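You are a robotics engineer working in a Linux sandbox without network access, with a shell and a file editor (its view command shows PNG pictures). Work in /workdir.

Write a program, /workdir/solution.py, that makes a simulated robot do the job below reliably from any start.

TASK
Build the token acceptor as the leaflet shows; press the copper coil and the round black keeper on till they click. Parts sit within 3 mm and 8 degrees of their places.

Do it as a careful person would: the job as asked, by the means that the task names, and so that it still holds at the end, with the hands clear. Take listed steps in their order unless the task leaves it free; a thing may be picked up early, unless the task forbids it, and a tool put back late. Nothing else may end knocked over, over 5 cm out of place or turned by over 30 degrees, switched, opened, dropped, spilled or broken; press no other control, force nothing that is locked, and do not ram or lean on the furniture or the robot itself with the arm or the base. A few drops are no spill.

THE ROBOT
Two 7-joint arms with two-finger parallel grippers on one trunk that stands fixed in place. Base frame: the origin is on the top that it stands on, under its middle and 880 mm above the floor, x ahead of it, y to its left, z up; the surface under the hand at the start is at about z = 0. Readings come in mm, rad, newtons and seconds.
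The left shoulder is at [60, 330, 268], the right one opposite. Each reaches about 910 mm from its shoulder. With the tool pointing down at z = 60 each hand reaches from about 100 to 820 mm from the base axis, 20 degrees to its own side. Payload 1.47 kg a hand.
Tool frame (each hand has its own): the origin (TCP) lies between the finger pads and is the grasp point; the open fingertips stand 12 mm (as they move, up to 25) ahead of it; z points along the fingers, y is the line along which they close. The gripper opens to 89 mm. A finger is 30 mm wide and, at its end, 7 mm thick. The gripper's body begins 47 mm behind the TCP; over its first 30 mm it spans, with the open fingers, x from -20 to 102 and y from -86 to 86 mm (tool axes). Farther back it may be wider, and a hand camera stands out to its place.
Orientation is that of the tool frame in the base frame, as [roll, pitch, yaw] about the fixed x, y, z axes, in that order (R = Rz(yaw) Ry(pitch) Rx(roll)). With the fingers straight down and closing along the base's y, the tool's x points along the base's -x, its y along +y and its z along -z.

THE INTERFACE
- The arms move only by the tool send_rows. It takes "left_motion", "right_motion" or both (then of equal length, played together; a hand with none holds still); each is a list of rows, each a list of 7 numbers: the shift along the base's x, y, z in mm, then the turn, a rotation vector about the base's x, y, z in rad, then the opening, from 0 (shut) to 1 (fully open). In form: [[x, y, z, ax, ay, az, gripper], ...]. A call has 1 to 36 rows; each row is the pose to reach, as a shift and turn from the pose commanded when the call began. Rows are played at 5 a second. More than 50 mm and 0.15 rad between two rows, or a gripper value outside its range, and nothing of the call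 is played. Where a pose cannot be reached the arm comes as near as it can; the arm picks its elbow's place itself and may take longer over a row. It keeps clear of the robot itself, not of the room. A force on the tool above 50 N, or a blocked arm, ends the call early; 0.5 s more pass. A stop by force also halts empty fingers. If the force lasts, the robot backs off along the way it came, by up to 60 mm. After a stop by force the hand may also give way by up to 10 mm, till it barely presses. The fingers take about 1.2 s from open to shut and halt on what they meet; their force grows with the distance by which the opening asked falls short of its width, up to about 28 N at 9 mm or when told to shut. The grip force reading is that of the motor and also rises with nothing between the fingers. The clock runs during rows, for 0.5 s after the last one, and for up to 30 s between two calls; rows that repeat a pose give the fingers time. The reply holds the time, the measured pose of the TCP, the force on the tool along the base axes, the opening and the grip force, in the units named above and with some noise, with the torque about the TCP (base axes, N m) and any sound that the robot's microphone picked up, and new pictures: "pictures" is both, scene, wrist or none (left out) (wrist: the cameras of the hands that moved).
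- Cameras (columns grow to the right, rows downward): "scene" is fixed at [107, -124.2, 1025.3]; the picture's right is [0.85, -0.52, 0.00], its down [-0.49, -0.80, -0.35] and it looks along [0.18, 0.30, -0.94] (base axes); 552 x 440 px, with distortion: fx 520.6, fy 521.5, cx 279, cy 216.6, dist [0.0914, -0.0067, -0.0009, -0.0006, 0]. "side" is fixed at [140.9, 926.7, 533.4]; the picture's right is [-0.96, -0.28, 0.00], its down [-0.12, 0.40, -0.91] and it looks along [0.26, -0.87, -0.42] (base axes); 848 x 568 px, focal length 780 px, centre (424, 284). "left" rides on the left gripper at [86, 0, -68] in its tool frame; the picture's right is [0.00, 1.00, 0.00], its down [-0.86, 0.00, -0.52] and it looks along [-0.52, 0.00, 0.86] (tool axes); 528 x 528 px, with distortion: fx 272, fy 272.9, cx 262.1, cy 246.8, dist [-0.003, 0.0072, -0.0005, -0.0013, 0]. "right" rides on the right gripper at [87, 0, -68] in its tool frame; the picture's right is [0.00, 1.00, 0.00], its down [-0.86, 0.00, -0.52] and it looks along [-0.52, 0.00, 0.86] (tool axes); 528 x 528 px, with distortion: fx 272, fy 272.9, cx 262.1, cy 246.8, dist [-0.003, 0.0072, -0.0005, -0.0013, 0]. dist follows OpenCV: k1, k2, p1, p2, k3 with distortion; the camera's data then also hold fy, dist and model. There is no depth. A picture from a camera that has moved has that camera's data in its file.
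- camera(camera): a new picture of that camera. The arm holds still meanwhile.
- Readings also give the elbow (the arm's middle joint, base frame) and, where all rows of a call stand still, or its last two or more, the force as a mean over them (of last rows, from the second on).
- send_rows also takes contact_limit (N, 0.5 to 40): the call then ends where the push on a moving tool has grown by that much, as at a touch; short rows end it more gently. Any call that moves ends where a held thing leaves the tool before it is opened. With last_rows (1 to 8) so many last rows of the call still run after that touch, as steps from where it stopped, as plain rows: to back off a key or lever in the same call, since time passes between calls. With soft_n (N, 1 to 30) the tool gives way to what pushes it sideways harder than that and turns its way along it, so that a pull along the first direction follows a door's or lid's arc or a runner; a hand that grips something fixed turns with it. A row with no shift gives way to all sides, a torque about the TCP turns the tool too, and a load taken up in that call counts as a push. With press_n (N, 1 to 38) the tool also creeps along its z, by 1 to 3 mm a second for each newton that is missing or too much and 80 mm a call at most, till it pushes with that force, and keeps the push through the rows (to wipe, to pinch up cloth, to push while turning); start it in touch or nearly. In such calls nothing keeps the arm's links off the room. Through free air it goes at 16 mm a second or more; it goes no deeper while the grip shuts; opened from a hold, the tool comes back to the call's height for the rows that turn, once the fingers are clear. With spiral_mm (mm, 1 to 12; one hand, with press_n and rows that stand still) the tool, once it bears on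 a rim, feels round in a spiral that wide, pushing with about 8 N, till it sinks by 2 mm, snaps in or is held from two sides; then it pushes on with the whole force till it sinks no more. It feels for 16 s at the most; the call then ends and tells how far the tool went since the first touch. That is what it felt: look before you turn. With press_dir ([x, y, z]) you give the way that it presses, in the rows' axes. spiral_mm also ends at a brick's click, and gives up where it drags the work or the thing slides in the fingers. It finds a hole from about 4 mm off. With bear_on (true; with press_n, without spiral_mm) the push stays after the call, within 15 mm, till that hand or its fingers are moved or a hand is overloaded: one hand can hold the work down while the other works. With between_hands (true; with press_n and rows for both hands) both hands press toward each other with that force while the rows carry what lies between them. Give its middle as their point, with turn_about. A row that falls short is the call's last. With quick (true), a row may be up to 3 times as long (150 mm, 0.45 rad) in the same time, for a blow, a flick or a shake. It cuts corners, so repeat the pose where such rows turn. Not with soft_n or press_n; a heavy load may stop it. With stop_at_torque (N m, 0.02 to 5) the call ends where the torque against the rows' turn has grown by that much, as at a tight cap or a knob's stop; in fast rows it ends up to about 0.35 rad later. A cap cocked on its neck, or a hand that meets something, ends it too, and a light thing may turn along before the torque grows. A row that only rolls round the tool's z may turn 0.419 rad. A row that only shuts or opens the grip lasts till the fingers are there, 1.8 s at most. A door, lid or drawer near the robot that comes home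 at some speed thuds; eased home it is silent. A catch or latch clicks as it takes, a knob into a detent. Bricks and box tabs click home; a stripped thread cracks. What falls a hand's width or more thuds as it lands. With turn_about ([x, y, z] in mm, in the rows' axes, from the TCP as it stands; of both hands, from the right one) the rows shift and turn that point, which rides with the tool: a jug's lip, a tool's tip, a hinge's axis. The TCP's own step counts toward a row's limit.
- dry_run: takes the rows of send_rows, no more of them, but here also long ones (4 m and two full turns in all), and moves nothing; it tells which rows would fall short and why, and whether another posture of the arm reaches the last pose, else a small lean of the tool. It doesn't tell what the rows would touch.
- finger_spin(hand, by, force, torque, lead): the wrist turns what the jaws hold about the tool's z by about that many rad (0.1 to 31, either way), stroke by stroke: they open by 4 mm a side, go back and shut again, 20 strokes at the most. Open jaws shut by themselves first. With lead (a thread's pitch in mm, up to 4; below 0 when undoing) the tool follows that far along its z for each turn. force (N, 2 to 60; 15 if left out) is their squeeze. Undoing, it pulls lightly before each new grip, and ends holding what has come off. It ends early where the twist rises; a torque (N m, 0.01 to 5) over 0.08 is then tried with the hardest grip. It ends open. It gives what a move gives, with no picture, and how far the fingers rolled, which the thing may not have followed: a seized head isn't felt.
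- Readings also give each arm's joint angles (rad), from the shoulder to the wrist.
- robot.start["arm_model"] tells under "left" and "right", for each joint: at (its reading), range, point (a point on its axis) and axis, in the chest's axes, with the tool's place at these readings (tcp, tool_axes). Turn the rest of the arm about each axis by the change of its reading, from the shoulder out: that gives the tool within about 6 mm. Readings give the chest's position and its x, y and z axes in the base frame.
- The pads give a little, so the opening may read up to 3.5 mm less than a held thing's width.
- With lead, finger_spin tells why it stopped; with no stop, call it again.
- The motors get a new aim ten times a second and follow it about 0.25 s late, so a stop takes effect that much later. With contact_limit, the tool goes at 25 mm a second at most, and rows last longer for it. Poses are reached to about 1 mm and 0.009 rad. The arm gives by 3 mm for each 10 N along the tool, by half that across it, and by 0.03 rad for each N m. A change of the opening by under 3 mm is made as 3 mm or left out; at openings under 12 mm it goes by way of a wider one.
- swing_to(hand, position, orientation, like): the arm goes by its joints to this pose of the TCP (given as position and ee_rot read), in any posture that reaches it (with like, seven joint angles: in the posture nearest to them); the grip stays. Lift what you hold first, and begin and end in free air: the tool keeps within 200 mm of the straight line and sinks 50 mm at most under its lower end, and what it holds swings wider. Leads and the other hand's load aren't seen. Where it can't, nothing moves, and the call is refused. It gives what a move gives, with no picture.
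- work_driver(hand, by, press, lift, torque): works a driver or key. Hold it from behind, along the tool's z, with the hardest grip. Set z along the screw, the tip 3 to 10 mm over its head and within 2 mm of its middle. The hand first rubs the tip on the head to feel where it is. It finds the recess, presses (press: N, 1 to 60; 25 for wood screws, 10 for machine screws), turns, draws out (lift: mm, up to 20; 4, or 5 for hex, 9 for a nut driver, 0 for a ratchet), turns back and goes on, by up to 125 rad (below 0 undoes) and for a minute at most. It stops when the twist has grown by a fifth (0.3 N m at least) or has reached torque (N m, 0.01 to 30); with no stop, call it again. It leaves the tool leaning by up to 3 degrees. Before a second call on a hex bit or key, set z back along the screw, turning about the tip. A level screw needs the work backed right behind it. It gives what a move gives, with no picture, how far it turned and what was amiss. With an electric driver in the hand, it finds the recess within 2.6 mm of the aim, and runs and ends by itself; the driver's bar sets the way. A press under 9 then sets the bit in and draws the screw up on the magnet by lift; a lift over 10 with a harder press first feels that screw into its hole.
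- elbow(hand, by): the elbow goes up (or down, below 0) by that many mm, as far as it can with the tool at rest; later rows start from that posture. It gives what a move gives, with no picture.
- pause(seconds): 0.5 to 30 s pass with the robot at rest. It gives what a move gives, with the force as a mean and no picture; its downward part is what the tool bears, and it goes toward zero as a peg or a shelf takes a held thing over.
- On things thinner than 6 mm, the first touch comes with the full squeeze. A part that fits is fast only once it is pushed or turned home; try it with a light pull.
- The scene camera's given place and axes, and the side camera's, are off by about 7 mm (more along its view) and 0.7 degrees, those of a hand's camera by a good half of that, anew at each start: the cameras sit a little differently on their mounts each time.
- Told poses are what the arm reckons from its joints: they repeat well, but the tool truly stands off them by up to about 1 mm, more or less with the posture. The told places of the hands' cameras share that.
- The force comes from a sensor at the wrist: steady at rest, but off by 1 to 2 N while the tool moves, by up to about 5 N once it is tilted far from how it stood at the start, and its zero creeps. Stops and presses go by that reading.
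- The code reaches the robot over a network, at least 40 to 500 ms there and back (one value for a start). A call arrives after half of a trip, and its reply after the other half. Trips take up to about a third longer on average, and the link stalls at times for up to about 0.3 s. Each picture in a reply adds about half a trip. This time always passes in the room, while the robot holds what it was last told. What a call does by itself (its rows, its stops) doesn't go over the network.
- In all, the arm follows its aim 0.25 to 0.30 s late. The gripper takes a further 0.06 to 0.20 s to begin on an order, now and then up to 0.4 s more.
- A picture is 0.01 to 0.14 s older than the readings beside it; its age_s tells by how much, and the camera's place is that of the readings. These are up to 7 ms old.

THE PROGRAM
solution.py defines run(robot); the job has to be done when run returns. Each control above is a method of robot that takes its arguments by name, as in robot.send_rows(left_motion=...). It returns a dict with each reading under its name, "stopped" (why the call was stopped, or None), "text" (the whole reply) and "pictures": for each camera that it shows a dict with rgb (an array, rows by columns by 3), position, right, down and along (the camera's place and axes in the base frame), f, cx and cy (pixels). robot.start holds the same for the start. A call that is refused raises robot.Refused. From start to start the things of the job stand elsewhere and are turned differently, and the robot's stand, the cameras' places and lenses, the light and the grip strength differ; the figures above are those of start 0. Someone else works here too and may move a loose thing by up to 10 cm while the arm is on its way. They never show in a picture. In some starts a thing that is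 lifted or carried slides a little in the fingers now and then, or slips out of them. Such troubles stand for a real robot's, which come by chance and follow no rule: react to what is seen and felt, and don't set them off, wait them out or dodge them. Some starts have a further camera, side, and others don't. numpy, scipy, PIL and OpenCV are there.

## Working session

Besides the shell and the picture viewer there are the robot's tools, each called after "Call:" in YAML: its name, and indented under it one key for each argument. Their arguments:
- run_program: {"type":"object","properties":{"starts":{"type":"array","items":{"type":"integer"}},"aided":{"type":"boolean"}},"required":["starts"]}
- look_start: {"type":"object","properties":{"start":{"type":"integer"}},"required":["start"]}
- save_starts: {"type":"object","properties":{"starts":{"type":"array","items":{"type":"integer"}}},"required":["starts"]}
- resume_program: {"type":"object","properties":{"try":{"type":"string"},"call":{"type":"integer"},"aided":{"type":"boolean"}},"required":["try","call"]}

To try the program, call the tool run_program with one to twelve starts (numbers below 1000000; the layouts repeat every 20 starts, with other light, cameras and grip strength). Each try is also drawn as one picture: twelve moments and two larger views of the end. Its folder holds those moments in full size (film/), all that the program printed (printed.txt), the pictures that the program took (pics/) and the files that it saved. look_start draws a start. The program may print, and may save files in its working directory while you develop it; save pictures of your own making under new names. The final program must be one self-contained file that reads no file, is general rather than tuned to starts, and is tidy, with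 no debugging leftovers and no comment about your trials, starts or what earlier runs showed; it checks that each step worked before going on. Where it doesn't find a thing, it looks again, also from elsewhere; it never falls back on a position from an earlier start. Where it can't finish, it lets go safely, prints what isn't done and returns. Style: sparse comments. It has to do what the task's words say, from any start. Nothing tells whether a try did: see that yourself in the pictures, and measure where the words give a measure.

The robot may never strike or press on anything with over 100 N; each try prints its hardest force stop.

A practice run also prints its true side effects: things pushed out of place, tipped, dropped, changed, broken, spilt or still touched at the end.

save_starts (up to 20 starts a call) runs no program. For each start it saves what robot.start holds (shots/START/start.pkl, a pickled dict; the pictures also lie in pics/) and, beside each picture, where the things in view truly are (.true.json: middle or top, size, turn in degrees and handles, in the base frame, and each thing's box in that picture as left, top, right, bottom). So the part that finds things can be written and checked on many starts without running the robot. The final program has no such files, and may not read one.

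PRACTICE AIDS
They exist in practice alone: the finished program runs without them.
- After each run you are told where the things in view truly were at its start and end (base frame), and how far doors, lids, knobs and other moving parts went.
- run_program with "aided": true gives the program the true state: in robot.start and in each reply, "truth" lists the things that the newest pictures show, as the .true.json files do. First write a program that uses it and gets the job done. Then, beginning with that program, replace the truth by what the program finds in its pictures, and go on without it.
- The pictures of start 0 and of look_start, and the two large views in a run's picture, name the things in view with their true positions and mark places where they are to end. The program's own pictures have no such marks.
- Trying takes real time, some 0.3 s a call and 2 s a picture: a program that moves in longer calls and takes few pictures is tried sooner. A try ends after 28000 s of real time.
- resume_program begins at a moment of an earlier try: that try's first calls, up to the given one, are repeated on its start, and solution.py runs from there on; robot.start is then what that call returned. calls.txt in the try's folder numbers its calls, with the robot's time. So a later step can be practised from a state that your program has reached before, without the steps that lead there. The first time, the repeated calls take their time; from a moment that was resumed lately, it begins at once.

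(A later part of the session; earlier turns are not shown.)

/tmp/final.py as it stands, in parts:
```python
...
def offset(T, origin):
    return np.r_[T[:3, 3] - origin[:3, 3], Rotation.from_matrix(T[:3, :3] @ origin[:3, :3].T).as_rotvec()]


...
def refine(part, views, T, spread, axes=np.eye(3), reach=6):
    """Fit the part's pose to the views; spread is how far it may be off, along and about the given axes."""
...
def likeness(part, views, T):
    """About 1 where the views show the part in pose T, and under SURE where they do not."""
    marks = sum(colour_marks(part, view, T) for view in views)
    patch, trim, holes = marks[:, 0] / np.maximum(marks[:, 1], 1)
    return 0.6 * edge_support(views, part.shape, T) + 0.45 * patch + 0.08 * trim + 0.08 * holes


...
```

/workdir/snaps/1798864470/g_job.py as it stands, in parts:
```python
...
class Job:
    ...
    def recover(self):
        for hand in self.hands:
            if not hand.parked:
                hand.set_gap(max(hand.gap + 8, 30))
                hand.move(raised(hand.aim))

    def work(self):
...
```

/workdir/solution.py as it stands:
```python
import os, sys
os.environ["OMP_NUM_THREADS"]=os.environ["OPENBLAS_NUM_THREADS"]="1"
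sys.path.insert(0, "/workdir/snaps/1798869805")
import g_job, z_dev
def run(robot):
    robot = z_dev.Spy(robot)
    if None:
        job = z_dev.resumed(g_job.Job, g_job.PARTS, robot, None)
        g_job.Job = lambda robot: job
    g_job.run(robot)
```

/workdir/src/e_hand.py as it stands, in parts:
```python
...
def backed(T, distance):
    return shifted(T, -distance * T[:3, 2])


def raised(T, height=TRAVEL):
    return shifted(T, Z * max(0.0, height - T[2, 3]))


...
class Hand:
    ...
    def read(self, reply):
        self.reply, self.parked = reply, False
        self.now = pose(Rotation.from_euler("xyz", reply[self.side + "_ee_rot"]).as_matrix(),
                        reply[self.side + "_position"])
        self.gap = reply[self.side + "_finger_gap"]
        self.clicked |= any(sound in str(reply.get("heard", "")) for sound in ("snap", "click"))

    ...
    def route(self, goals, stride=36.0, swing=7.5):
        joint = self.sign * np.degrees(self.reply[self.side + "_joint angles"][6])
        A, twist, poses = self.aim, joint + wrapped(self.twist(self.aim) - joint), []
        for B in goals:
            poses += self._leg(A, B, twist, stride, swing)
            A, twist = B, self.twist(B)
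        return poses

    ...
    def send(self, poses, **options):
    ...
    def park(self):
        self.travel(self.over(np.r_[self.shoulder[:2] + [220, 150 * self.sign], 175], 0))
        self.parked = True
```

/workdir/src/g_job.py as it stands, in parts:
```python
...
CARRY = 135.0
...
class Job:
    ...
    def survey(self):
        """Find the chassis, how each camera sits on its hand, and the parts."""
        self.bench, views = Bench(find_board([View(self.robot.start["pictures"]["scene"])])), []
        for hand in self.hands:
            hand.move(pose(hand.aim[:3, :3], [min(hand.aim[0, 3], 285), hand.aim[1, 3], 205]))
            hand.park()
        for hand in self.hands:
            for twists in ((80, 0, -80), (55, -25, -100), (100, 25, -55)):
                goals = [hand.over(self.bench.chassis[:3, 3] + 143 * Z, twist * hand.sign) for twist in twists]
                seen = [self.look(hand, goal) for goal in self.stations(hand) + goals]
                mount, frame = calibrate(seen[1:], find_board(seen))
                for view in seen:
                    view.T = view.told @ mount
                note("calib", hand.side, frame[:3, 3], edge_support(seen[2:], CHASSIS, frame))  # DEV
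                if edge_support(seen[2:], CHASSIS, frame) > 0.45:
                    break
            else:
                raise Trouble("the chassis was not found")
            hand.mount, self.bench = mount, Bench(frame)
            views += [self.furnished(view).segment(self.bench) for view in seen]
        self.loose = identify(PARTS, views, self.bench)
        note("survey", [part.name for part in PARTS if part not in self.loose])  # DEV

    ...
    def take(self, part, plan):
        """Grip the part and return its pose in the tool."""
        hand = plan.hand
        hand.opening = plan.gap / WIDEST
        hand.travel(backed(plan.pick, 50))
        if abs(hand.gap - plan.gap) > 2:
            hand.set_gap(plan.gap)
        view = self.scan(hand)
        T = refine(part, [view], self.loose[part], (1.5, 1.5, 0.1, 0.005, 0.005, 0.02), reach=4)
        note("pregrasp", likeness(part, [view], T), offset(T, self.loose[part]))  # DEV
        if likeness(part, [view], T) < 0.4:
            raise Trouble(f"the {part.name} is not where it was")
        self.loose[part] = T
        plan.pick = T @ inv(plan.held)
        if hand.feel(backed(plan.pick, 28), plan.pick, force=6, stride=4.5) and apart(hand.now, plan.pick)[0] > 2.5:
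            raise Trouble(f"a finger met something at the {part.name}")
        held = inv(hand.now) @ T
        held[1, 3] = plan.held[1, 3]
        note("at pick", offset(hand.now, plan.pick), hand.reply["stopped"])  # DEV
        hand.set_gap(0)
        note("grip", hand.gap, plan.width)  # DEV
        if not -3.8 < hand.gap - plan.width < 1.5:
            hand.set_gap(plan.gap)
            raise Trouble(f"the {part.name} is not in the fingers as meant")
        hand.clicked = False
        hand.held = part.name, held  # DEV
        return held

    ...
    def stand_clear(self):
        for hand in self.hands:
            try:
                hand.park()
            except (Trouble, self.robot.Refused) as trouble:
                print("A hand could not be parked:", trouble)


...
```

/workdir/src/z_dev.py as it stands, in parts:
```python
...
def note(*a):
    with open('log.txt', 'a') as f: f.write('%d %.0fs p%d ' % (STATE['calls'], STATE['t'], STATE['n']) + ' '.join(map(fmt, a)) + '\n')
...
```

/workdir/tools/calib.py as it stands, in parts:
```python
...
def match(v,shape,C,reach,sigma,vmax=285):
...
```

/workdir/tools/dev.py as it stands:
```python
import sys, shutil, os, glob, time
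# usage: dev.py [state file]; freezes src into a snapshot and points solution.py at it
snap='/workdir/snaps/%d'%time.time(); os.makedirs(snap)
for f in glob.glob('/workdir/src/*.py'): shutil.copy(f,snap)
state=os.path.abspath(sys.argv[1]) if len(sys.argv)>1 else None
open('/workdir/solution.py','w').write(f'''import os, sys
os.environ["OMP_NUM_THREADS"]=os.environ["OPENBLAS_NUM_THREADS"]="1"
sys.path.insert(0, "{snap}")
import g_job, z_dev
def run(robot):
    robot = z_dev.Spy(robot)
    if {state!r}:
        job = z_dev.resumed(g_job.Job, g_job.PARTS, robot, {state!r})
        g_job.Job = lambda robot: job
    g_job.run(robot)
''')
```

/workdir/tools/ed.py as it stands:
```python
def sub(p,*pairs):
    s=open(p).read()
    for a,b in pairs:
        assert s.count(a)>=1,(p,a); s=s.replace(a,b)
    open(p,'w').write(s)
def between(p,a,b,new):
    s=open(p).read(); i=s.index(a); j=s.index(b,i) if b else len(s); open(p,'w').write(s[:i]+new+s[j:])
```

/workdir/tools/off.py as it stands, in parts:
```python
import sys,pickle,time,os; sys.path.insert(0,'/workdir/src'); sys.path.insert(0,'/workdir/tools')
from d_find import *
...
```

View /workdir/runs/014_start11/film.png

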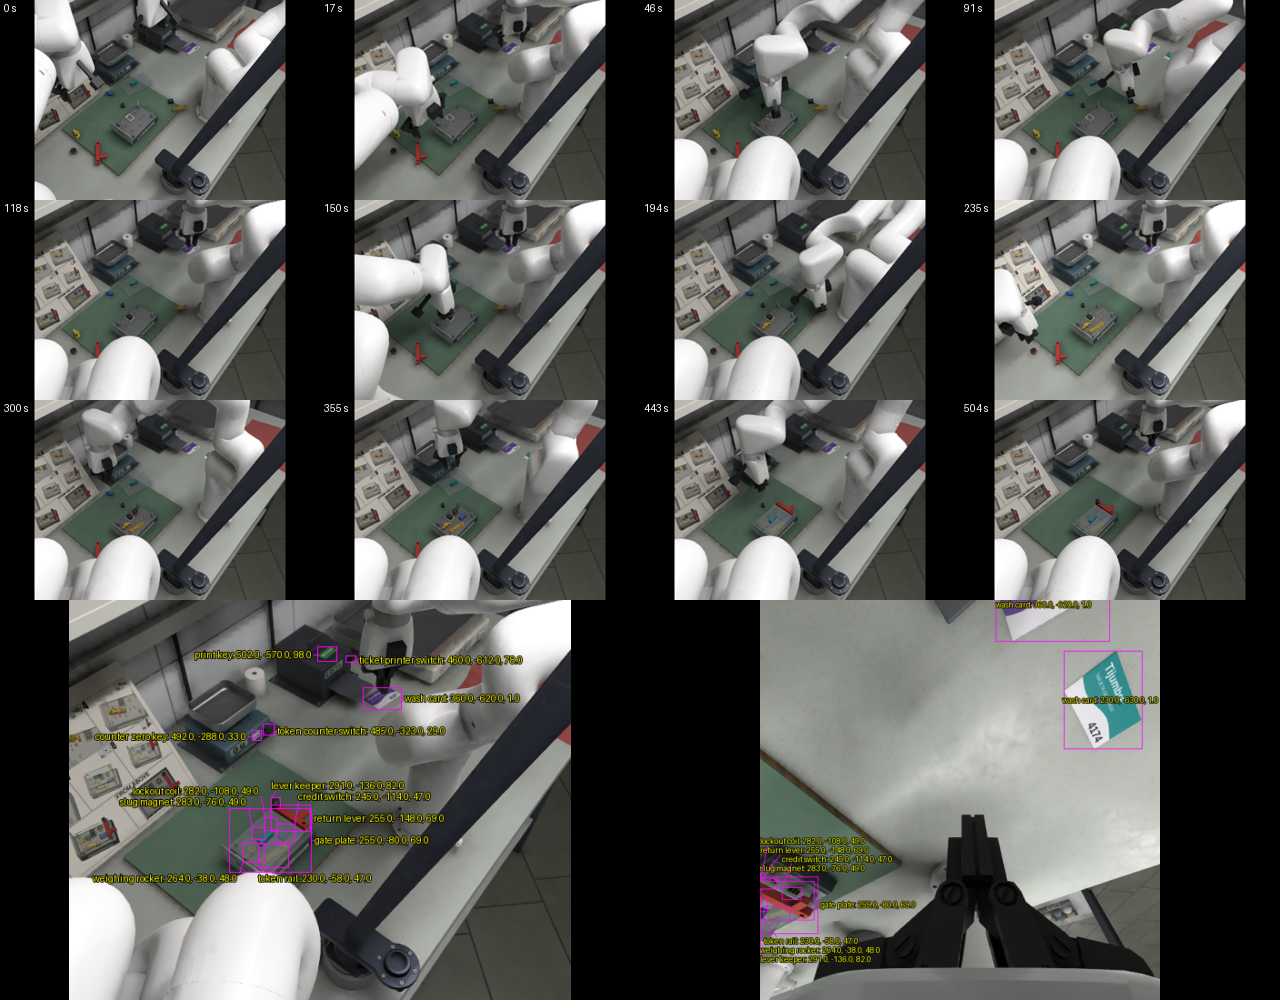

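```bash
cd /workdir && python - <<'EOF'
import re
t=open('runs/014_start14/texts.txt').read()
for blk in t.split('--- ')[1:]:
    n=int(blk.split()[0])
    if 186<=n<=229:
        L=blk.splitlines()
        keep=[l for l in L[1:] if re.match(r'(right_position|right_ee_rot|right_ft_force|right_joint|right_elbow|stopped|heard|row)',l)]
        print(L[0][:70],'|',' '.join(l.replace('right_','') for l in keep)[:330])
EOF
```

```text
186 send_rows {} | position: [356.4, -310.1, 30.3] ee_rot: [3.141, 0.206, -0.696] ft_force: [-0.2, 0.4, -0.3] joint angles: [0.058, -0.024, -0.054, 2.724, 0.23, 0.613, 0.501] elbow: [105.8, -329.8, 562.0]
187 send_rows {} | position: [353.3, -238.8, 134.7] ee_rot: [-3.14, -0.499, 0.632] ft_force: [-0.4, 0.2, 0.5] joint angles: [0.461, -0.775, -0.375, 3.138, -0.082, 0.297, -0.431] elbow: [-83.9, -422.8, 512.2]
188 send_rows {} | position: [350.8, -185.7, 54.2] ee_rot: [-3.14, -1.026, 1.637] ft_force: [-0.5, 0.4, 0.2] joint angles: [1.485, -1.063, -1.902, 2.77, -0.173, 0.489, -1.82] elbow: [87.0, -598.0, 396.1]
189 send_rows {'contact_limit': 5} | position: [351.1, -185.3, 41.2] ee_rot: [-3.14, -1.026, 1.637] ft_force: [-0.8, 0.6, 0.1] joint angles: [1.522, -1.075, -1.957, 2.758, -0.188, 0.464, -1.843] elbow: [95.9, -599.0, 390.0]
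190 send_rows {} | position: [351.1, -185.3, 41.2] ee_rot: [-3.14, -1.026, 1.637] ft_force: [-0.6, 0.1, 0.4] joint angles: [1.522, -1.075, -1.957, 2.758, -0.188, 0.464, -1.843] elbow: [95.9, -599.0, 390.0]
191 send_rows {} | position: [351.1, -186.0, 134.7] ee_rot: [-3.14, -1.026, 1.637] ft_force: [-0.9, 0.4, 0.1] joint angles: [1.262, -1.061, -1.559, 2.803, -0.099, 0.663, -1.662] elbow: [31.7, -589.0, 411.0]
192 send_rows {} | position: [350.2, -169.5, 128.2] ee_rot: [3.14, -0.004, 1.295] ft_force: [-0.3, 0.4, -0.2] joint angles: [1.0, -0.361, -0.506, 2.672, -0.239, 0.799, -0.606] elbow: [49.0, -395.0, 558.0]
193 camera {'camera': 'right'} | 
194 send_rows {} | position: [350.1, -169.4, 127.8] ee_rot: [-3.14, 0.0, -0.277] ft_force: [-0.5, 0.9, -0.2] joint angles: [0.717, -0.323, -0.216, 2.674, -0.094, 0.784, 0.855] elbow: [33.9, -368.1, 561.8]
195 camera {'camera': 'right'} | 
196 dry_run {} | 
197 send_rows {} | position: [350.9, -165.1, 120.8] ee_rot: [-3.142, 0.0, 1.653] ft_force: [-0.4, 0.8, -0.2] joint angles: [1.068, -0.337, -0.567, 2.669, -0.257, 0.777, -0.941] elbow: [57.8, -391.9, 559.0]
198 send_rows {} | position: [350.9, -165.1, 90.8] ee_rot: [-3.142, 0.0, 1.653] ft_force: [-0.4, 0.4, 0.1] joint angles: [1.082, -0.246, -0.593, 2.702, -0.225, 0.656, -0.969] elbow: [71.9, -369.0, 562.9]
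199 camera {'camera': 'right'} | 
200 send_rows {'contact_limit': 6} | position: [369.1, -161.3, 59.0] ee_rot: [-2.365, -0.101, 1.656] ft_force: [-0.1, 0.5, -1.0] joint angles: [0.918, 0.578, -0.644, 1.97, 0.496, 1.536, -1.717] elbow: [204.0, -194.0, 490.2] stopped in row 13 (right hand): the arm was blocked (forearm on something outside); the commanded pose is now the measured one
201 send_rows {} | position: [357.5, -161.1, 57.3] ee_rot: [-2.362, -0.101, 1.656] ft_force: [0.9, 0.5, 2.0] joint angles: [0.93, 0.553, -0.639, 2.014, 0.492, 1.515, -1.71] elbow: [197.9, -196.9, 495.0] stopped in row 3 (right hand): the arm was blocked (forearm on something outside); the commanded pose is now the measured one
202 send_rows {} | position: [350.8, -173.3, 128.1] ee_rot: [-3.137, -0.002, 1.281] ft_force: [-0.3, 0.5, -0.1] joint angles: [0.974, -0.358, -0.49, 2.672, -0.225, 0.803, -0.614] elbow: [47.0, -393.2, 559.2]
203 camera {'camera': 'right'} | 
204 send_rows {} | position: [351.3, -173.1, 127.6] ee_rot: [-3.141, 0.0, -0.29] ft_force: [-0.7, 0.9, -0.4] joint angles: [0.696, -0.323, -0.208, 2.676, -0.093, 0.785, 0.855] elbow: [33.0, -367.2, 561.8]
205 camera {'camera': 'right'} | 
206 dry_run {} | 
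207 send_rows {} | position: [350.8, -165.4, 140.7] ee_rot: [-3.141, -0.002, 1.698] ft_force: [-0.6, 0.4, 0.0] joint angles: [1.056, -0.387, -0.545, 2.642, -0.262, 0.853, -0.977] elbow: [49.9, -404.2, 556.1]
208 send_rows {} | position: [351.0, -165.8, 91.0] ee_rot: [-3.141, -0.002, 1.698] ft_force: [-0.5, 0.6, -0.3] joint angles: [1.075, -0.246, -0.588, 2.704, -0.222, 0.656, -1.019] elbow: [71.8, -369.1, 562.9]
209 camera {'camera': 'right'} | 
210 send_rows {'contact_limit': 6} | position: [368.0, -160.3, 59.5] ee_rot: [-2.367, -0.072, 1.697] ft_force: [0.3, 0.4, -1.2] joint angles: [0.911, 0.572, -0.609, 1.96, 0.45, 1.531, -1.693] elbow: [202.8, -195.0, 491.2] stopped in row 13 (right hand): the arm was blocked (forearm on something outside); the commanded pose is now the measured one
211 send_rows {} | position: [355.9, -159.9, 57.1] ee_rot: [-2.362, -0.072, 1.696] ft_force: [0.5, 0.9, 1.5] joint angles: [0.923, 0.548, -0.604, 2.005, 0.449, 1.508, -1.686] elbow: [197.9, -196.8, 496.0] stopped in row 3 (right hand): the arm was blocked (forearm on something outside); the commanded pose is now the measured one
212 send_rows {} | position: [351.0, -173.1, 128.1] ee_rot: [-3.138, 0.002, 1.278] ft_force: [-0.1, 0.6, -0.3] joint angles: [0.949, -0.353, -0.466, 2.669, -0.213, 0.805, -0.62] elbow: [46.0, -390.0, 559.0]
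213 camera {'camera': 'right'} | 
214 send_rows {} | position: [351.1, -173.2, 127.9] ee_rot: [-3.14, -0.002, -0.29] ft_force: [-0.4, 0.6, -0.3] joint angles: [0.67, -0.326, -0.18, 2.679, -0.08, 0.784, 0.845] elbow: [31.2, -365.1, 562.2]
215 camera {'camera': 'right'} | 
216 dry_run {} | 
217 send_rows {} | position: [349.9, -165.6, 140.5] ee_rot: [3.138, -0.002, 1.705] ft_force: [-0.5, 0.8, 0.2] joint angles: [1.026, -0.386, -0.515, 2.648, -0.25, 0.846, -0.995] elbow: [47.0, -402.1, 557.0]
218 send_rows {} | position: [350.4, -165.8, 91.0] ee_rot: [3.14, -0.002, 1.704] ft_force: [-0.6, 0.7, 0.0] joint angles: [1.044, -0.246, -0.555, 2.707, -0.211, 0.653, -1.033] elbow: [70.2, -368.2, 563.0]
219 camera {'camera': 'right'} | 
220 send_rows {'contact_limit': 6} | position: [371.0, -162.1, 62.0] ee_rot: [-2.586, -0.689, -0.836] ft_force: [-1.1, 0.6, 3.1] joint angles: [1.607, 0.426, -0.424, 2.93, 1.04, -0.77, 0.894] elbow: [74.9, -165.1, 515.0] stopped in row 23 (right hand): the force on the tool changed by as much as was asked; the commanded pose now lies on the row's line, as far along
221 send_rows {} | position: [355.9, -162.0, 135.5] ee_rot: [-2.578, -0.695, -0.841] ft_force: [-0.2, 0.7, 0.3] joint angles: [1.709, 0.044, -0.435, 2.889, 1.525, -0.815, 0.29] elbow: [74.0, -267.1, 558.9]
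222 send_rows {} | position: [351.5, -172.6, 149.7] ee_rot: [-3.11, -0.057, 1.147] ft_force: [-0.3, 0.8, -0.3] joint angles: [2.41, -0.997, -1.377, 2.257, 2.145, -1.285, -2.772] elbow: [273.0, -452.2, 436.0]
223 send_rows {} | position: [351.1, -174.0, 127.6] ee_rot: [-3.14, -0.005, 1.283] ft_force: [-0.6, 0.6, -0.2] joint angles: [2.477, -1.011, -1.449, 2.276, 2.084, -1.295, -2.85] elbow: [285.1, -440.0, 429.0]
224 camera {'camera': 'right'} | 
225 send_rows {} | position: [349.1, -176.2, 144.1] ee_rot: [-3.128, 0.005, 0.796] ft_force: [-0.5, 0.6, -0.1] joint angles: [2.445, -0.894, -1.452, 2.236, 2.204, -1.246, -2.464] elbow: [266.1, -433.8, 457.0] stopped in row 10 (right hand): the arm was blocked (forearm on something outside); the commanded pose is now the measured one
226 send_rows {} | position: [351.3, -173.0, 128.5] ee_rot: [3.14, -0.002, 1.278] ft_force: [-0.5, 0.7, 0.0] joint angles: [2.484, -1.012, -1.447, 2.272, 2.08, -1.304, -2.838] elbow: [286.1, -438.0, 428.9]
227 camera {'camera': 'right'} | 
228 send_rows {} | position: [341.5, -176.9, 135.7] ee_rot: [-3.131, 0.014, 0.798] ft_force: [-0.2, 0.4, -0.1] joint angles: [2.45, -0.894, -1.459, 2.271, 2.192, -1.23, -2.435] elbow: [266.0, -433.0, 456.1] stopped in row 10 (right hand): the arm was blocked (forearm on something outside); the commanded pose is now the measured one
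229 send_rows {} | position: [350.9, -172.4, 128.2] ee_rot: [3.138, 0.0, 1.276] ft_force: [-0.5, 0.5, -0.3] joint angles: [2.489, -1.019, -1.447, 2.274, 2.073, -1.309, -2.827] elbow: [286.9, -437.9, 427.0]
```

View /workdir/runs/014_start14/film.png

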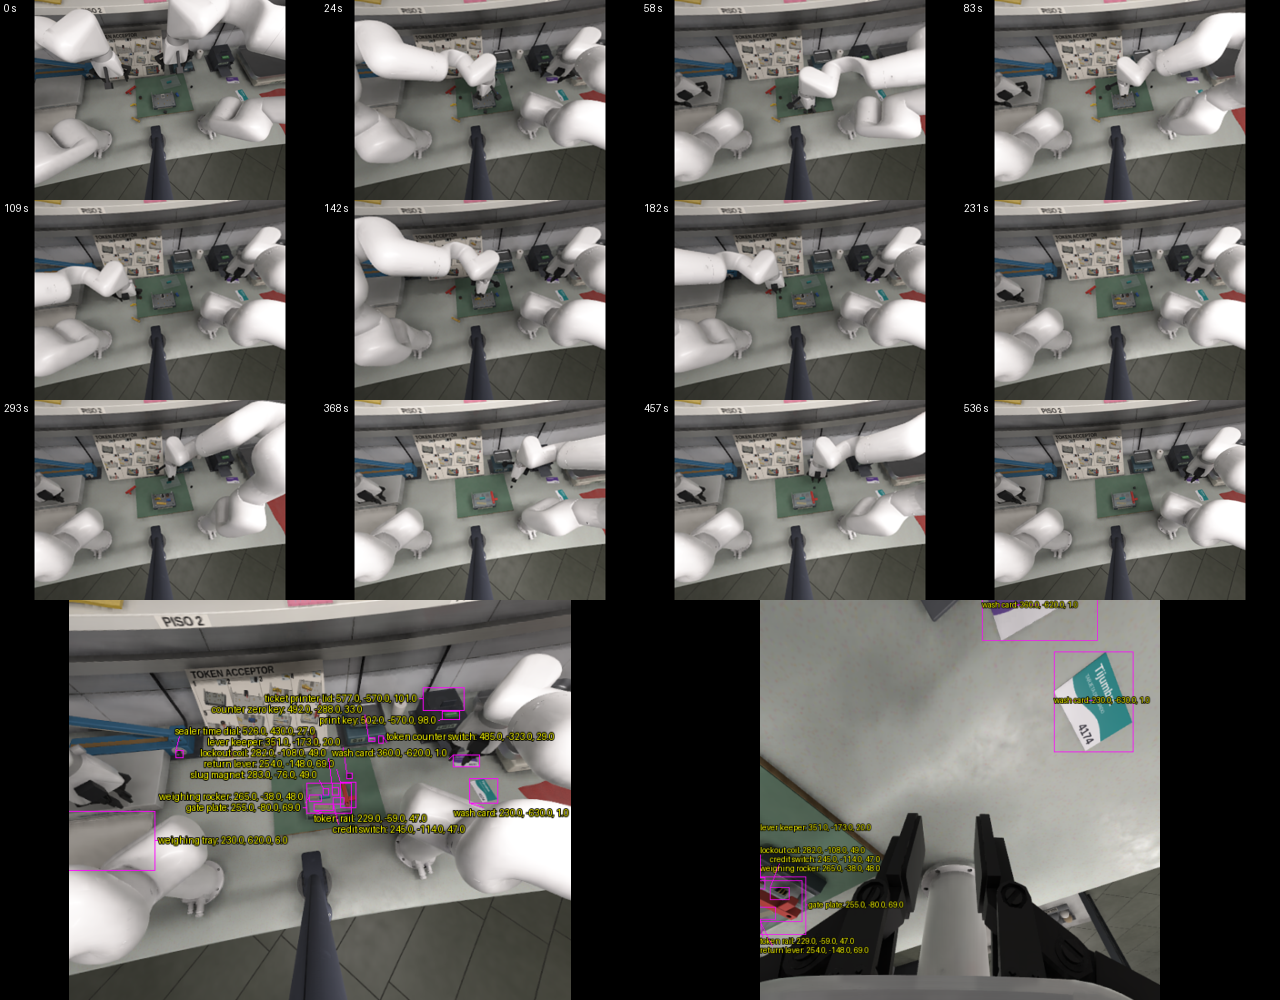

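```bash
cd /workdir && cat > /tmp/e2.py <<'EOF'
import sys; sys.path.insert(0,'/workdir/tools')
from ed import *
g='/workdir/src/g_job.py'
sub(g,('''        T = refine(part, [view], self.loose[part], (1.5, 1.5, 0.1, 0.005, 0.005, 0.02), reach=4)
        note("pregrasp", likeness(part, [view], T), offset(T, self.loose[part]))  # DEV''',
'''        T = refine(part, [view], plan.pick @ plan.held, (1.5, 1.5, 0.1, 0.005, 0.005, 0.02), reach=4)
        note("pregrasp", likeness(part, [view], T), offset(T, plan.pick @ plan.held))  # DEV'''),
('''        for hand in self.hands:
            if not hand.parked and hand.aim[2, 3] < CARRY - 5:
                hand.send(hand.route([backed(hand.aim, 20), raised(backed(hand.aim, 20), CARRY)]))
''','''        for hand in self.hands:
            if not hand.parked and hand.aim[2, 3] < CARRY - 5:
                hand.send(hand.route([backed(hand.aim, 20), raised(backed(hand.aim, 20), CARRY)]))
        self.stand_clear()
'''),
('''            try:
                hand.park()
''','''            try:
                if not hand.parked:
                    hand.park()
'''))
EOF
python /tmp/e2.py; ls runs/014_start14/*.pkl; python tools/dev.py runs/014_start14/state174.pkl
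```

```text
runs/014_start14/state108.pkl
runs/014_start14/state135.pkl
runs/014_start14/state155.pkl
runs/014_start14/state174.pkl
runs/014_start14/state25.pkl
runs/014_start14/state46.pkl
runs/014_start14/state65.pkl
runs/014_start14/state84.pkl
```

Call:
resume_program:
  try: "014_start14"
  call: 174
  aided: true

```text
start 14: the program ran to its end; ended at 484 s after 56 calls; force stops 0; side effects: none; picture: runs/015_start14/film.png
truly, at the start (base frame, mm): token rail middle [158.0, 122.0, 6.0], turned 54.0 degrees; slug magnet middle [176.0, -76.0, 20.0], turned -18.0 degrees; weighing rocker middle [263.0, 133.0, 7.0], turned -77.0 degrees; credit switch middle [297.0, -182.0, 18.0], turned 16.0 degrees; gate plate middle [406.0, -154.0, 22.0], turned -81.0 degrees; return lever middle [376.0, 138.0, 12.0], turned -150.0 degrees; lockout coil middle [307.0, 79.0, 20.0], turned -7.0 degrees; lever keeper middle [347.0, -302.0, 8.0], turned -98.0 degrees; order card middle [445.0, -60.0, 541.0], turned -180.0 degrees; token acceptor chassis middle [255.0, -78.0, 49.0], turned -90.0 degrees; token acceptor work board middle [320.0, -80.0, 6.0], turned -90.0 degrees; token acceptor leaflet middle [590.0, 90.0, 133.0], turned -90.0 degrees; counter zero key middle [492.0, -288.0, 33.0], slid to -0.0 (shut 0.0, open 3.0); token counter weighing pan middle [570.0, -270.0, 85.0], slid to 0.0 (shut -2.0, open 24.0); token counter switch middle [485.0, -323.0, 29.0], turned to -0.0 degrees (shut 0.0, open 40.0); face towel middle [542.0, 358.0, 543.0], its own corners [[399.0, 506.0, 543.0], [392.0, 235.0, 543.0], [668.0, 220.0, 543.0], [675.0, 491.0, 543.0]], 100% lying open
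truly, at the end (base frame, mm): token rail middle [229.0, -59.0, 47.0], turned 78.0 degrees; slug magnet middle [283.0, -76.0, 49.0], turned 90.0 degrees; weighing rocker middle [265.0, -38.0, 48.0], turned -90.0 degrees; credit switch middle [245.0, -114.0, 47.0], turned -90.0 degrees; gate plate middle [255.0, -80.0, 69.0], turned -90.0 degrees; return lever middle [254.0, -148.0, 69.0], turned -90.0 degrees; lockout coil middle [282.0, -108.0, 49.0], turned -37.0 degrees; lever keeper middle [291.0, -136.0, 82.0], turned 9.0 degrees; weighing tray middle [230.0, 620.0, 6.0], turned -90.0 degrees; wash card middle [230.0, -630.0, 1.0], turned -175.0 degrees; wash card middle [360.0, -620.0, 1.0], turned -98.0 degrees; print key middle [502.0, -570.0, 98.0], slid to -0.0 (shut 0.0, open 3.0); sealer time dial middle [526.0, 430.0, 27.0], turned to 0.0 degrees (shut 0.0, open 180.0); token counter switch middle [485.0, -323.0, 29.0], turned to -0.0 degrees (shut 0.0, open 40.0); ticket printer lid middle [577.0, -570.0, 101.0], turned to -0.0 degrees (shut 0.0, open 100.0); counter zero key middle [492.0, -288.0, 33.0], slid to -0.0 (shut 0.0, open 3.0)
truly, parts that move: counter zero key slides from 0 (shut) to 3 (open) mm: -0 at the start, -0 to -0 on the way, -0 at the end; token counter weighing pan slides from -2 (shut) to 24 (open) mm: 0 at the start, 0 to 0 on the way, 0 at the end; token counter switch turns from 0 (shut) to 40 (open) degrees: -0 at the start, -0 to -0 on the way, -0 at the end; sealer time dial turns from 0 (shut) to 180 (open) degrees: 0 at the start, 0 to 0 on the way, 0 at the end; sealer arm turns from 0 (shut) to 20 (open) degrees: -0 at the start, -0 to -0 on the way, -0 at the end; ticket printer switch turns from 0 (shut) to 40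 (open) degrees: 40 at the start, 40 to 40 on the way, 40 at the end; print key slides from 0 (shut) to 3 (open) mm: -0 at the start, -0 to -0 on the way, -0 at the end; ticket printer lid turns from 0 (shut) to 100 (open) degrees: -0 at the start, -0 to -0 on the way, -0 at the end
The token acceptor is built.
```

```bash
cd /workdir && cat runs/015_start14/log.txt | cut -c1-220; python tools/dev.py
```

```text
174 359s p0 checkpoint
181 372s p2 inspect lever keeper 0.89 ([ 346.95 -301.73    8.76] [-0. -0. -1.])
182 372s p2 plan lever keeper False 42.41 right 16 31.00 -43.86 12.00 67.56 59.00 [-8.    0.   23.49]
184 378s p3 pregrasp 0.89 [-0.1 -0.1 -0. ][-0. -0.  0.]
185 382s p3 at pick [-0.   0.1  0.1][-0.1  0.   0.2] None
186 384s p3 grip 15.60 16
189 395s p3 put down [-0.3  0.5  0.5][-0.1  0.   0. ] None
195 408s p5 inspect lever keeper 0.76 ([ 351.4  -172.66   20.18] [-0.  1.  0.])
196 408s p5 plan lever keeper False 8.66 right 16 31.00 65.94 0.00 67.21 59.00 [-8.    0.   20.99]
199 416s p6 pregrasp 0.71 [ 0.   0.1 -0. ][ 0.   0.  -0.2]
200 420s p6 at pick [-0.1  0.2 -0.1][-0.   0.1 -0.1] None
201 422s p6 grip 15.90 16
203 429s p6 put down [-0.5  0.3 -0. ][-0.1  0.   0.1] None
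209 442s p8 inspect lever keeper 0.80 ([ 349.56 -173.41   20.  ] [0. 0. 1.])
210 442s p8 plan lever keeper True 1.62 right 16 31.00 -8.31 0.01 9.75 0.00 [ 0.    0.   19.99]
212 449s p9 pregrasp 0.84 [-0.1  0.3 -0. ][-0. -0.  0.]
213 454s p9 at pick [-0.1 -0.2 -0.1][ 0.2 -0.  -0.3] None
214 455s p9 grip 15.90 16
216 459s p10 in hand 0.78 [-0.  0. -1.][-0. -0. -0.]
216 459s p10 frame 0.43 [ 0.4 -0.3 -0.1][-0.  0. -0.]
218 464s p10 down 0 [0.3 0.4 2.2][-0.1  0.2 -0.1] True
221 467s p11 frame 0.45 [-0.5  0.1 -0.1][-0.1 -0.1 -0. ]
221 467s p11 seated lever keeper 0.57 [ 0.4 -0.4  0. ][-0.1 -0.5  0. ]
224 473s p11 touch [-0.4 -0.4  1.1][ 0.  -0.1  0. ]
225 475s p11 press 16 [-0.  -0.3 -0.3][ 0.  -0.3  0. ] (-5.70 -4.60 18.80) True
227 477s p12 frame 0.42 [ 0.1  0.1 -0.1][-0. -0.  0.]
227 477s p12 seated lever keeper 0.46 [ 0.8 -0.3 -0. ][-1.  -0.1  0. ]
229 480s p13 frame 0.42 [ 1.  -0.2 -0. ][-0.   0.   0.2]
229 480s p13 seated lever keeper 0.58 [-0.5 -0.4 -0.2][-1.  -0.3  0. ]
```

Call:
run_program:
  starts: [0,2,7,9]
  aided: true

```text
start 0: the program ran to its end; ended at 582 s after 266 calls; force stops 0; side effects: none; picture: runs/016_start0/film.png
truly, at the start (base frame, mm): token rail middle [147.0, 31.0, 14.0], turned 153.0 degrees; slug magnet middle [145.0, -89.0, 8.0], turned -8.0 degrees; weighing rocker middle [386.0, 292.0, 7.0], turned -138.0 degrees; credit switch middle [398.0, -133.0, 6.0], turned 176.0 degrees; gate plate middle [400.0, -16.0, 22.0], turned 173.0 degrees; return lever middle [310.0, 206.0, 18.0], turned 88.0 degrees; lockout coil middle [283.0, 282.0, 8.0], turned -131.0 degrees; lever keeper middle [314.0, -112.0, 20.0], turned 55.0 degrees; order card middle [445.0, 90.0, 541.0], turned -180.0 degrees;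 sponge middle [467.0, -18.0, 556.0]; token acceptor chassis middle [255.0, 72.0, 49.0], turned -90.0 degrees; clothes peg jaw middle [526.0, 119.0, 549.0], turned to -0.0 degrees (shut 0.0, open 16.0); clothes peg middle [534.0, 115.0, 549.0], turned -88.0 degrees; token acceptor work board middle [320.0, 70.0, 6.0], turned -90.0 degrees; clothes peg jaw middle [551.0, 120.0, 549.0], turned to -0.0 degrees (shut 0.0, open 16.0); clothes peg middle [558.0, 116.0, 549.0], turned -93.0 degrees
truly, at the end (base frame, mm): token rail middle [229.0, 92.0, 47.0], turned 78.0 degrees; slug magnet middle [283.0, 74.0, 49.0], turned -89.0 degrees; weighing rocker middle [264.0, 112.0, 48.0], turned -88.0 degrees; credit switch middle [245.0, 36.0, 47.0], turned -90.0 degrees; gate plate middle [255.0, 71.0, 69.0], turned -90.0 degrees; return lever middle [255.0, 3.0, 69.0], turned -90.0 degrees; lockout coil middle [282.0, 42.0, 49.0], turned 89.0 degrees; lever keeper middle [291.0, 14.0, 82.0], turned 85.0 degrees; wash card middle [230.0, -480.0, 1.0], turned -175.0 degrees; wash card middle [360.0, -470.0, 1.0], turned -98.0 degrees; ticket printer switch middle [460.0, -462.0, 78.0], turned to 40.0 degrees (shut 0.0, open 40.0); sealer time dial middle [526.0, 580.0, 27.0], turned to 0.0 degrees (shut 0.0, open 180.0); ticket printer lid middle [577.0, -420.0, 101.0], turned to -0.0 degrees (shut 0.0, open 100.0); laundry scale middle [440.0, -730.0, 47.0], turned -90.0 degrees; weighing tray middle [230.0, 770.0, 6.0], turned -90.0 degrees; cloth napkin middle [82.0, -752.0, 1.0], its own corners [[-87.0, -594.0, 1.0], [-75.0, -898.0, 3.0], [232.0, -899.0, 1.0], [221.0, -595.0, 1.0]], 100% lying open
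truly, parts that move: clothes peg jaw turns from 0 (shut) to 16 (open) degrees: -0 at the start, -0 to -0 on the way, -0 at the end; clothes peg jaw turns from 0 (shut) to 16 (open) degrees: -0 at the start, -0 to -0 on the way, -0 at the end; sealer time dial turns from 0 (shut) to 180 (open) degrees: 0 at the start, 0 to 0 on the way, 0 at the end; counter zero key slides from 0 (shut) to 3 (open) mm: -0 at the start, -0 to -0 on the way, -0 at the end; token counter switch turns from 0 (shut) to 40 (open) degrees: -0 at the start, -0 to -0 on the way, -0 at the end; token counter weighing pan slides from -2 (shut) to 24 (open) mm: 0 at the start, 0 to 0 on the way, 0 at the end; print key slides from 0 (shut) to 3 (open) mm: -0 at the start, -0 to -0 on the way, -0 at the end; ticket printer lid turns from 0 (shut) to 100 (open) degrees: -0 at the start, -0 to -0 on the way, -0 at the end
The token acceptor is built.

start 2: the program ran to its end; ended at 577 s after 268 calls; force stops 0; side effects: none; picture: runs/016_start2/film.png
truly, at the start (base frame, mm): token rail middle [154.0, -224.0, 14.0], turned -129.0 degrees; slug magnet middle [173.0, -159.0, 20.0], turned -76.0 degrees; weighing rocker middle [327.0, 132.0, 10.0], turned 136.0 degrees; credit switch middle [295.0, -292.0, 6.0], turned 129.0 degrees; gate plate middle [412.0, -170.0, 22.0], turned -94.0 degrees; return lever middle [407.0, 113.0, 17.0], turned -25.0 degrees; lockout coil middle [254.0, 101.0, 20.0], turned 165.0 degrees; lever keeper middle [335.0, -172.0, 20.0], turned 11.0 degrees; token acceptor chassis middle [255.0, -78.0, 49.0], turned -90.0 degrees; token counter weighing pan middle [570.0, -270.0, 85.0], slid to 0.0 (shut -2.0, open 24.0); counter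 zero key middle [492.0, -288.0, 33.0], slid to -0.0 (shut 0.0, open 3.0); token acceptor work board middle [320.0, -80.0, 6.0], turned -90.0 degrees; token counter switch middle [485.0, -323.0, 29.0], turned to -0.0 degrees (shut 0.0, open 40.0); token acceptor leaflet middle [598.0, 97.0, 133.0], turned -90.0 degrees
truly, at the end (base frame, mm): token rail middle [229.0, -58.0, 47.0], turned -102.0 degrees; slug magnet middle [283.0, -75.0, 49.0], turned -90.0 degrees; weighing rocker middle [265.0, -38.0, 48.0], turned -90.0 degrees; credit switch middle [245.0, -114.0, 47.0], turned -90.0 degrees; gate plate middle [255.0, -79.0, 69.0], turned -90.0 degrees; return lever middle [255.0, -147.0, 69.0], turned -90.0 degrees; lockout coil middle [282.0, -108.0, 49.0], turned 135.0 degrees; lever keeper middle [291.0, -136.0, 82.0], turned 41.0 degrees; weighing tray middle [230.0, 620.0, 6.0], turned -90.0 degrees; wash card middle [230.0, -630.0, 1.0], turned -175.0 degrees; wash card middle [360.0, -620.0, 1.0], turned -98.0 degrees; print key middle [502.0, -570.0, 98.0], slid to -0.0 (shut 0.0, open 3.0); sealer time dial middle [526.0, 430.0, 27.0], turned to -0.0 degrees (shut 0.0, open 180.0); token counter switch middle [485.0, -323.0, 29.0], turned to -0.0 degrees (shut 0.0, open 40.0); counter zero key middle [492.0, -288.0, 33.0], slid to -0.0 (shut 0.0, open 3.0); ticket printer lid middle [577.0, -570.0, 101.0], turned to -0.0 degrees (shut 0.0, open 100.0)
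truly, parts that move: token counter weighing pan slides from -2 (shut) to 24 (open) mm: 0 at the start, 0 to 0 on the way, 0 at the end; counter zero key slides from 0 (shut) to 3 (open) mm: -0 at the start, -0 to -0 on the way, -0 at the end; token counter switch turns from 0 (shut) to 40 (open) degrees: -0 at the start, -0 to -0 on the way, -0 at the end; sealer time dial turns from 0 (shut) to 180 (open) degrees: -0 at the start, -0 to -0 on the way, -0 at the end; sealer arm turns from 0 (shut) to 20 (open) degrees: -0 at the start, -0 to -0 on the way, -0 at the end; ticket printer switch turns from 0 (shut) to 40 (open) degrees: 40 at the start, 40 to 40 on the way, 40 at the end; print key slides from 0 (shut) to 3 (open) mm: -0 at the start, -0 to -0 on the way, -0 at the end; ticket printer lid turns from 0 (shut) to 100 (open) degrees: -0 at the start, -0 to -0 on the way, -0 at the end
The token acceptor is built.

start 7: the program ran to its end; ended at 491 s after 238 calls; force stops 0; side effects: none; picture: runs/016_start7/film.png
truly, at the start (base frame, mm): token rail middle [152.0, 125.0, 14.0], turned -141.0 degrees; slug magnet middle [145.0, -196.0, 8.0], turned 150.0 degrees; weighing rocker middle [332.0, 233.0, 7.0], turned 40.0 degrees; credit switch middle [414.0, -189.0, 8.0], turned 59.0 degrees; gate plate middle [412.0, -70.0, 22.0], turned -94.0 degrees; return lever middle [398.0, 157.0, 18.0], turned -176.0 degrees; lockout coil middle [259.0, 209.0, 20.0], turned -106.0 degrees; lever keeper middle [465.0, 120.0, 20.0], turned 78.0 degrees; token acceptor chassis middle [255.0, 22.0, 49.0], turned -90.0 degrees; token acceptor work board middle [320.0, 20.0, 6.0], turned -90.0 degrees; counter zero key middle [492.0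, -188.0, 33.0], slid to -0.0 (shut 0.0, open 3.0); token counter weighing pan middle [570.0, -170.0, 85.0], slid to 0.0 (shut -2.0, open 24.0); sealer time dial middle [526.0, 530.0, 27.0], turned to 0.0 degrees (shut 0.0, open 180.0); token acceptor leaflet middle [594.0, 190.0, 133.0], turned -89.0 degrees; token counter switch middle [485.0, -223.0, 29.0], turned to -0.0 degrees (shut 0.0, open 40.0)
truly, at the end (base frame, mm): token rail middle [229.0, 42.0, 47.0], turned -102.0 degrees; slug magnet middle [283.0, 24.0, 49.0], turned 89.0 degrees; weighing rocker middle [265.0, 62.0, 48.0], turned -89.0 degrees; credit switch middle [245.0, -14.0, 47.0], turned -90.0 degrees; gate plate middle [255.0, 20.0, 69.0], turned -90.0 degrees; return lever middle [253.0, -47.0, 69.0], turned -90.0 degrees; lockout coil middle [282.0, -8.0, 49.0], turned -138.0 degrees; lever keeper middle [291.0, -36.0, 82.0], turned 78.0 degrees; wash card middle [230.0, -530.0, 1.0], turned -175.0 degrees; wash card middle [360.0, -520.0, 1.0], turned -98.0 degrees; ticket printer switch middle [460.0, -512.0, 78.0], turned to 40.0 degrees (shut 0.0, open 40.0); print key middle [502.0, -470.0, 98.0], slid to -0.0 (shut 0.0, open 3.0); sealer time dial middle [526.0, 530.0, 27.0], turned to 0.0 degrees (shut 0.0, open 180.0); weighing tray middle [230.0, 720.0, 6.0], turned -90.0 degrees; ticket printer lid middle [577.0, -470.0, 101.0], turned to -0.0 degrees (shut 0.0, open 100.0); token counter switch middle [485.0, -223.0, 29.0], turned to -0.0 degrees (shut 0.0, open 40.0)
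truly, parts that move: counter zero key slides from 0 (shut) to 3 (open) mm: -0 at the start, -0 to -0 on the way, -0 at the end; token counter weighing pan slides from -2 (shut) to 24 (open) mm: 0 at the start, 0 to 0 on the way, 0 at the end; sealer time dial turns from 0 (shut) to 180 (open) degrees: 0 at the start, 0 to 0 on the way, 0 at the end; token counter switch turns from 0 (shut) to 40 (open) degrees: -0 at the start, -0 to -0 on the way, -0 at the end; ticket printer switch turns from 0 (shut) to 40 (open) degrees: 40 at the start, 40 to 40 on the way, 40 at the end; print key slides from 0 (shut) to 3 (open) mm: -0 at the start, -0 to -0 on the way, -0 at the end; ticket printer lid turns from 0 (shut) to 100 (open) degrees: -0 at the start, -0 to -0 on the way, -0 at the end
The token acceptor is built.

start 9: the program ran to its end; ended at 649 s after 318 calls; force stops 0; side effects: none; picture: runs/016_start9/film.png
truly, at the start (base frame, mm): token rail middle [167.0, 161.0, 18.0], turned 66.0 degrees; slug magnet middle [211.0, -200.0, 8.0], turned -67.0 degrees; weighing rocker middle [347.0, 105.0, 19.0], turned 102.0 degrees; credit switch middle [450.0, -26.0, 18.0], turned -162.0 degrees; gate plate middle [414.0, -136.0, 22.0], turned 109.0 degrees; return lever middle [440.0, 131.0, 18.0], turned 146.0 degrees; lockout coil middle [408.0, 234.0, 10.0], turned -127.0 degrees; lever keeper middle [380.0, -36.0, 20.0], turned 103.0 degrees; order card middle [445.0, 40.0, 541.0], turned -180.0 degrees; token acceptor chassis middle [255.0, 22.0, 49.0], turned -90.0 degrees; bag of socks middle [550.0, 213.0, 549.0]; token acceptor work board middle [320.0, 20.0, 6.0], turned -90.0 degrees; sponge middle [461.0, -82.0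, 556.0]; counter zero key middle [492.0, -188.0, 33.0], slid to -0.0 (shut 0.0, open 3.0); token counter weighing pan middle [570.0, -170.0, 85.0], slid to 0.0 (shut -2.0, open 24.0); token counter switch middle [485.0, -223.0, 29.0], turned to -0.0 degrees (shut 0.0, open 40.0)
truly, at the end (base frame, mm): token rail middle [229.0, 42.0, 47.0], turned 78.0 degrees; slug magnet middle [283.0, 24.0, 49.0], turned -90.0 degrees; weighing rocker middle [265.0, 62.0, 48.0], turned -90.0 degrees; credit switch middle [245.0, -14.0, 47.0], turned -90.0 degrees; gate plate middle [255.0, 20.0, 69.0], turned -90.0 degrees; return lever middle [255.0, -47.0, 69.0], turned -90.0 degrees; lockout coil middle [282.0, -8.0, 49.0], turned 113.0 degrees; lever keeper middle [291.0, -36.0, 82.0], turned 19.0 degrees; wash card middle [230.0, -530.0, 1.0], turned -175.0 degrees; wash card middle [360.0, -520.0, 1.0], turned -98.0 degrees; ticket printer switch middle [460.0, -512.0, 78.0], turned to 40.0 degrees (shut 0.0, open 40.0); print key middle [502.0, -470.0, 98.0], slid to -0.0 (shut 0.0, open 3.0); sealer time dial middle [526.0, 530.0, 27.0], turned to 0.0 degrees (shut 0.0, open 180.0); weighing tray middle [230.0, 720.0, 6.0], turned -90.0 degrees; ticket printer lid middle [577.0, -470.0, 101.0], turned to -0.0 degrees (shut 0.0, open 100.0); token counter switch middle [485.0, -223.0, 29.0], turned to -0.0 degrees (shut 0.0, open 40.0)
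truly, parts that move: counter zero key slides from 0 (shut) to 3 (open) mm: -0 at the start, -0 to -0 on the way, -0 at the end; token counter weighing pan slides from -2 (shut) to 24 (open) mm: 0 at the start, 0 to 0 on the way, 0 at the end; token counter switch turns from 0 (shut) to 40 (open) degrees: -0 at the start, -0 to -0 on the way, -0 at the end; sealer time dial turns from 0 (shut) to 180 (open) degrees: 0 at the start, 0 to 0 on the way, 0 at the end; sealer arm turns from 0 (shut) to 20 (open) degrees: -0 at the start, -0 to -0 on the way, -0 at the end; ticket printer switch turns from 0 (shut) to 40 (open) degrees: 40 at the start, 40 to 40 on the way, 40 at the end; print key slides from 0 (shut) to 3 (open) mm: -0 at the start, -0 to -0 on the way, -0 at the end; ticket printer lid turns from 0 (shut) to 100 (open) degrees: -0 at the start, -0 to -0 on the way, -0 at the end
The token acceptor is built.
```

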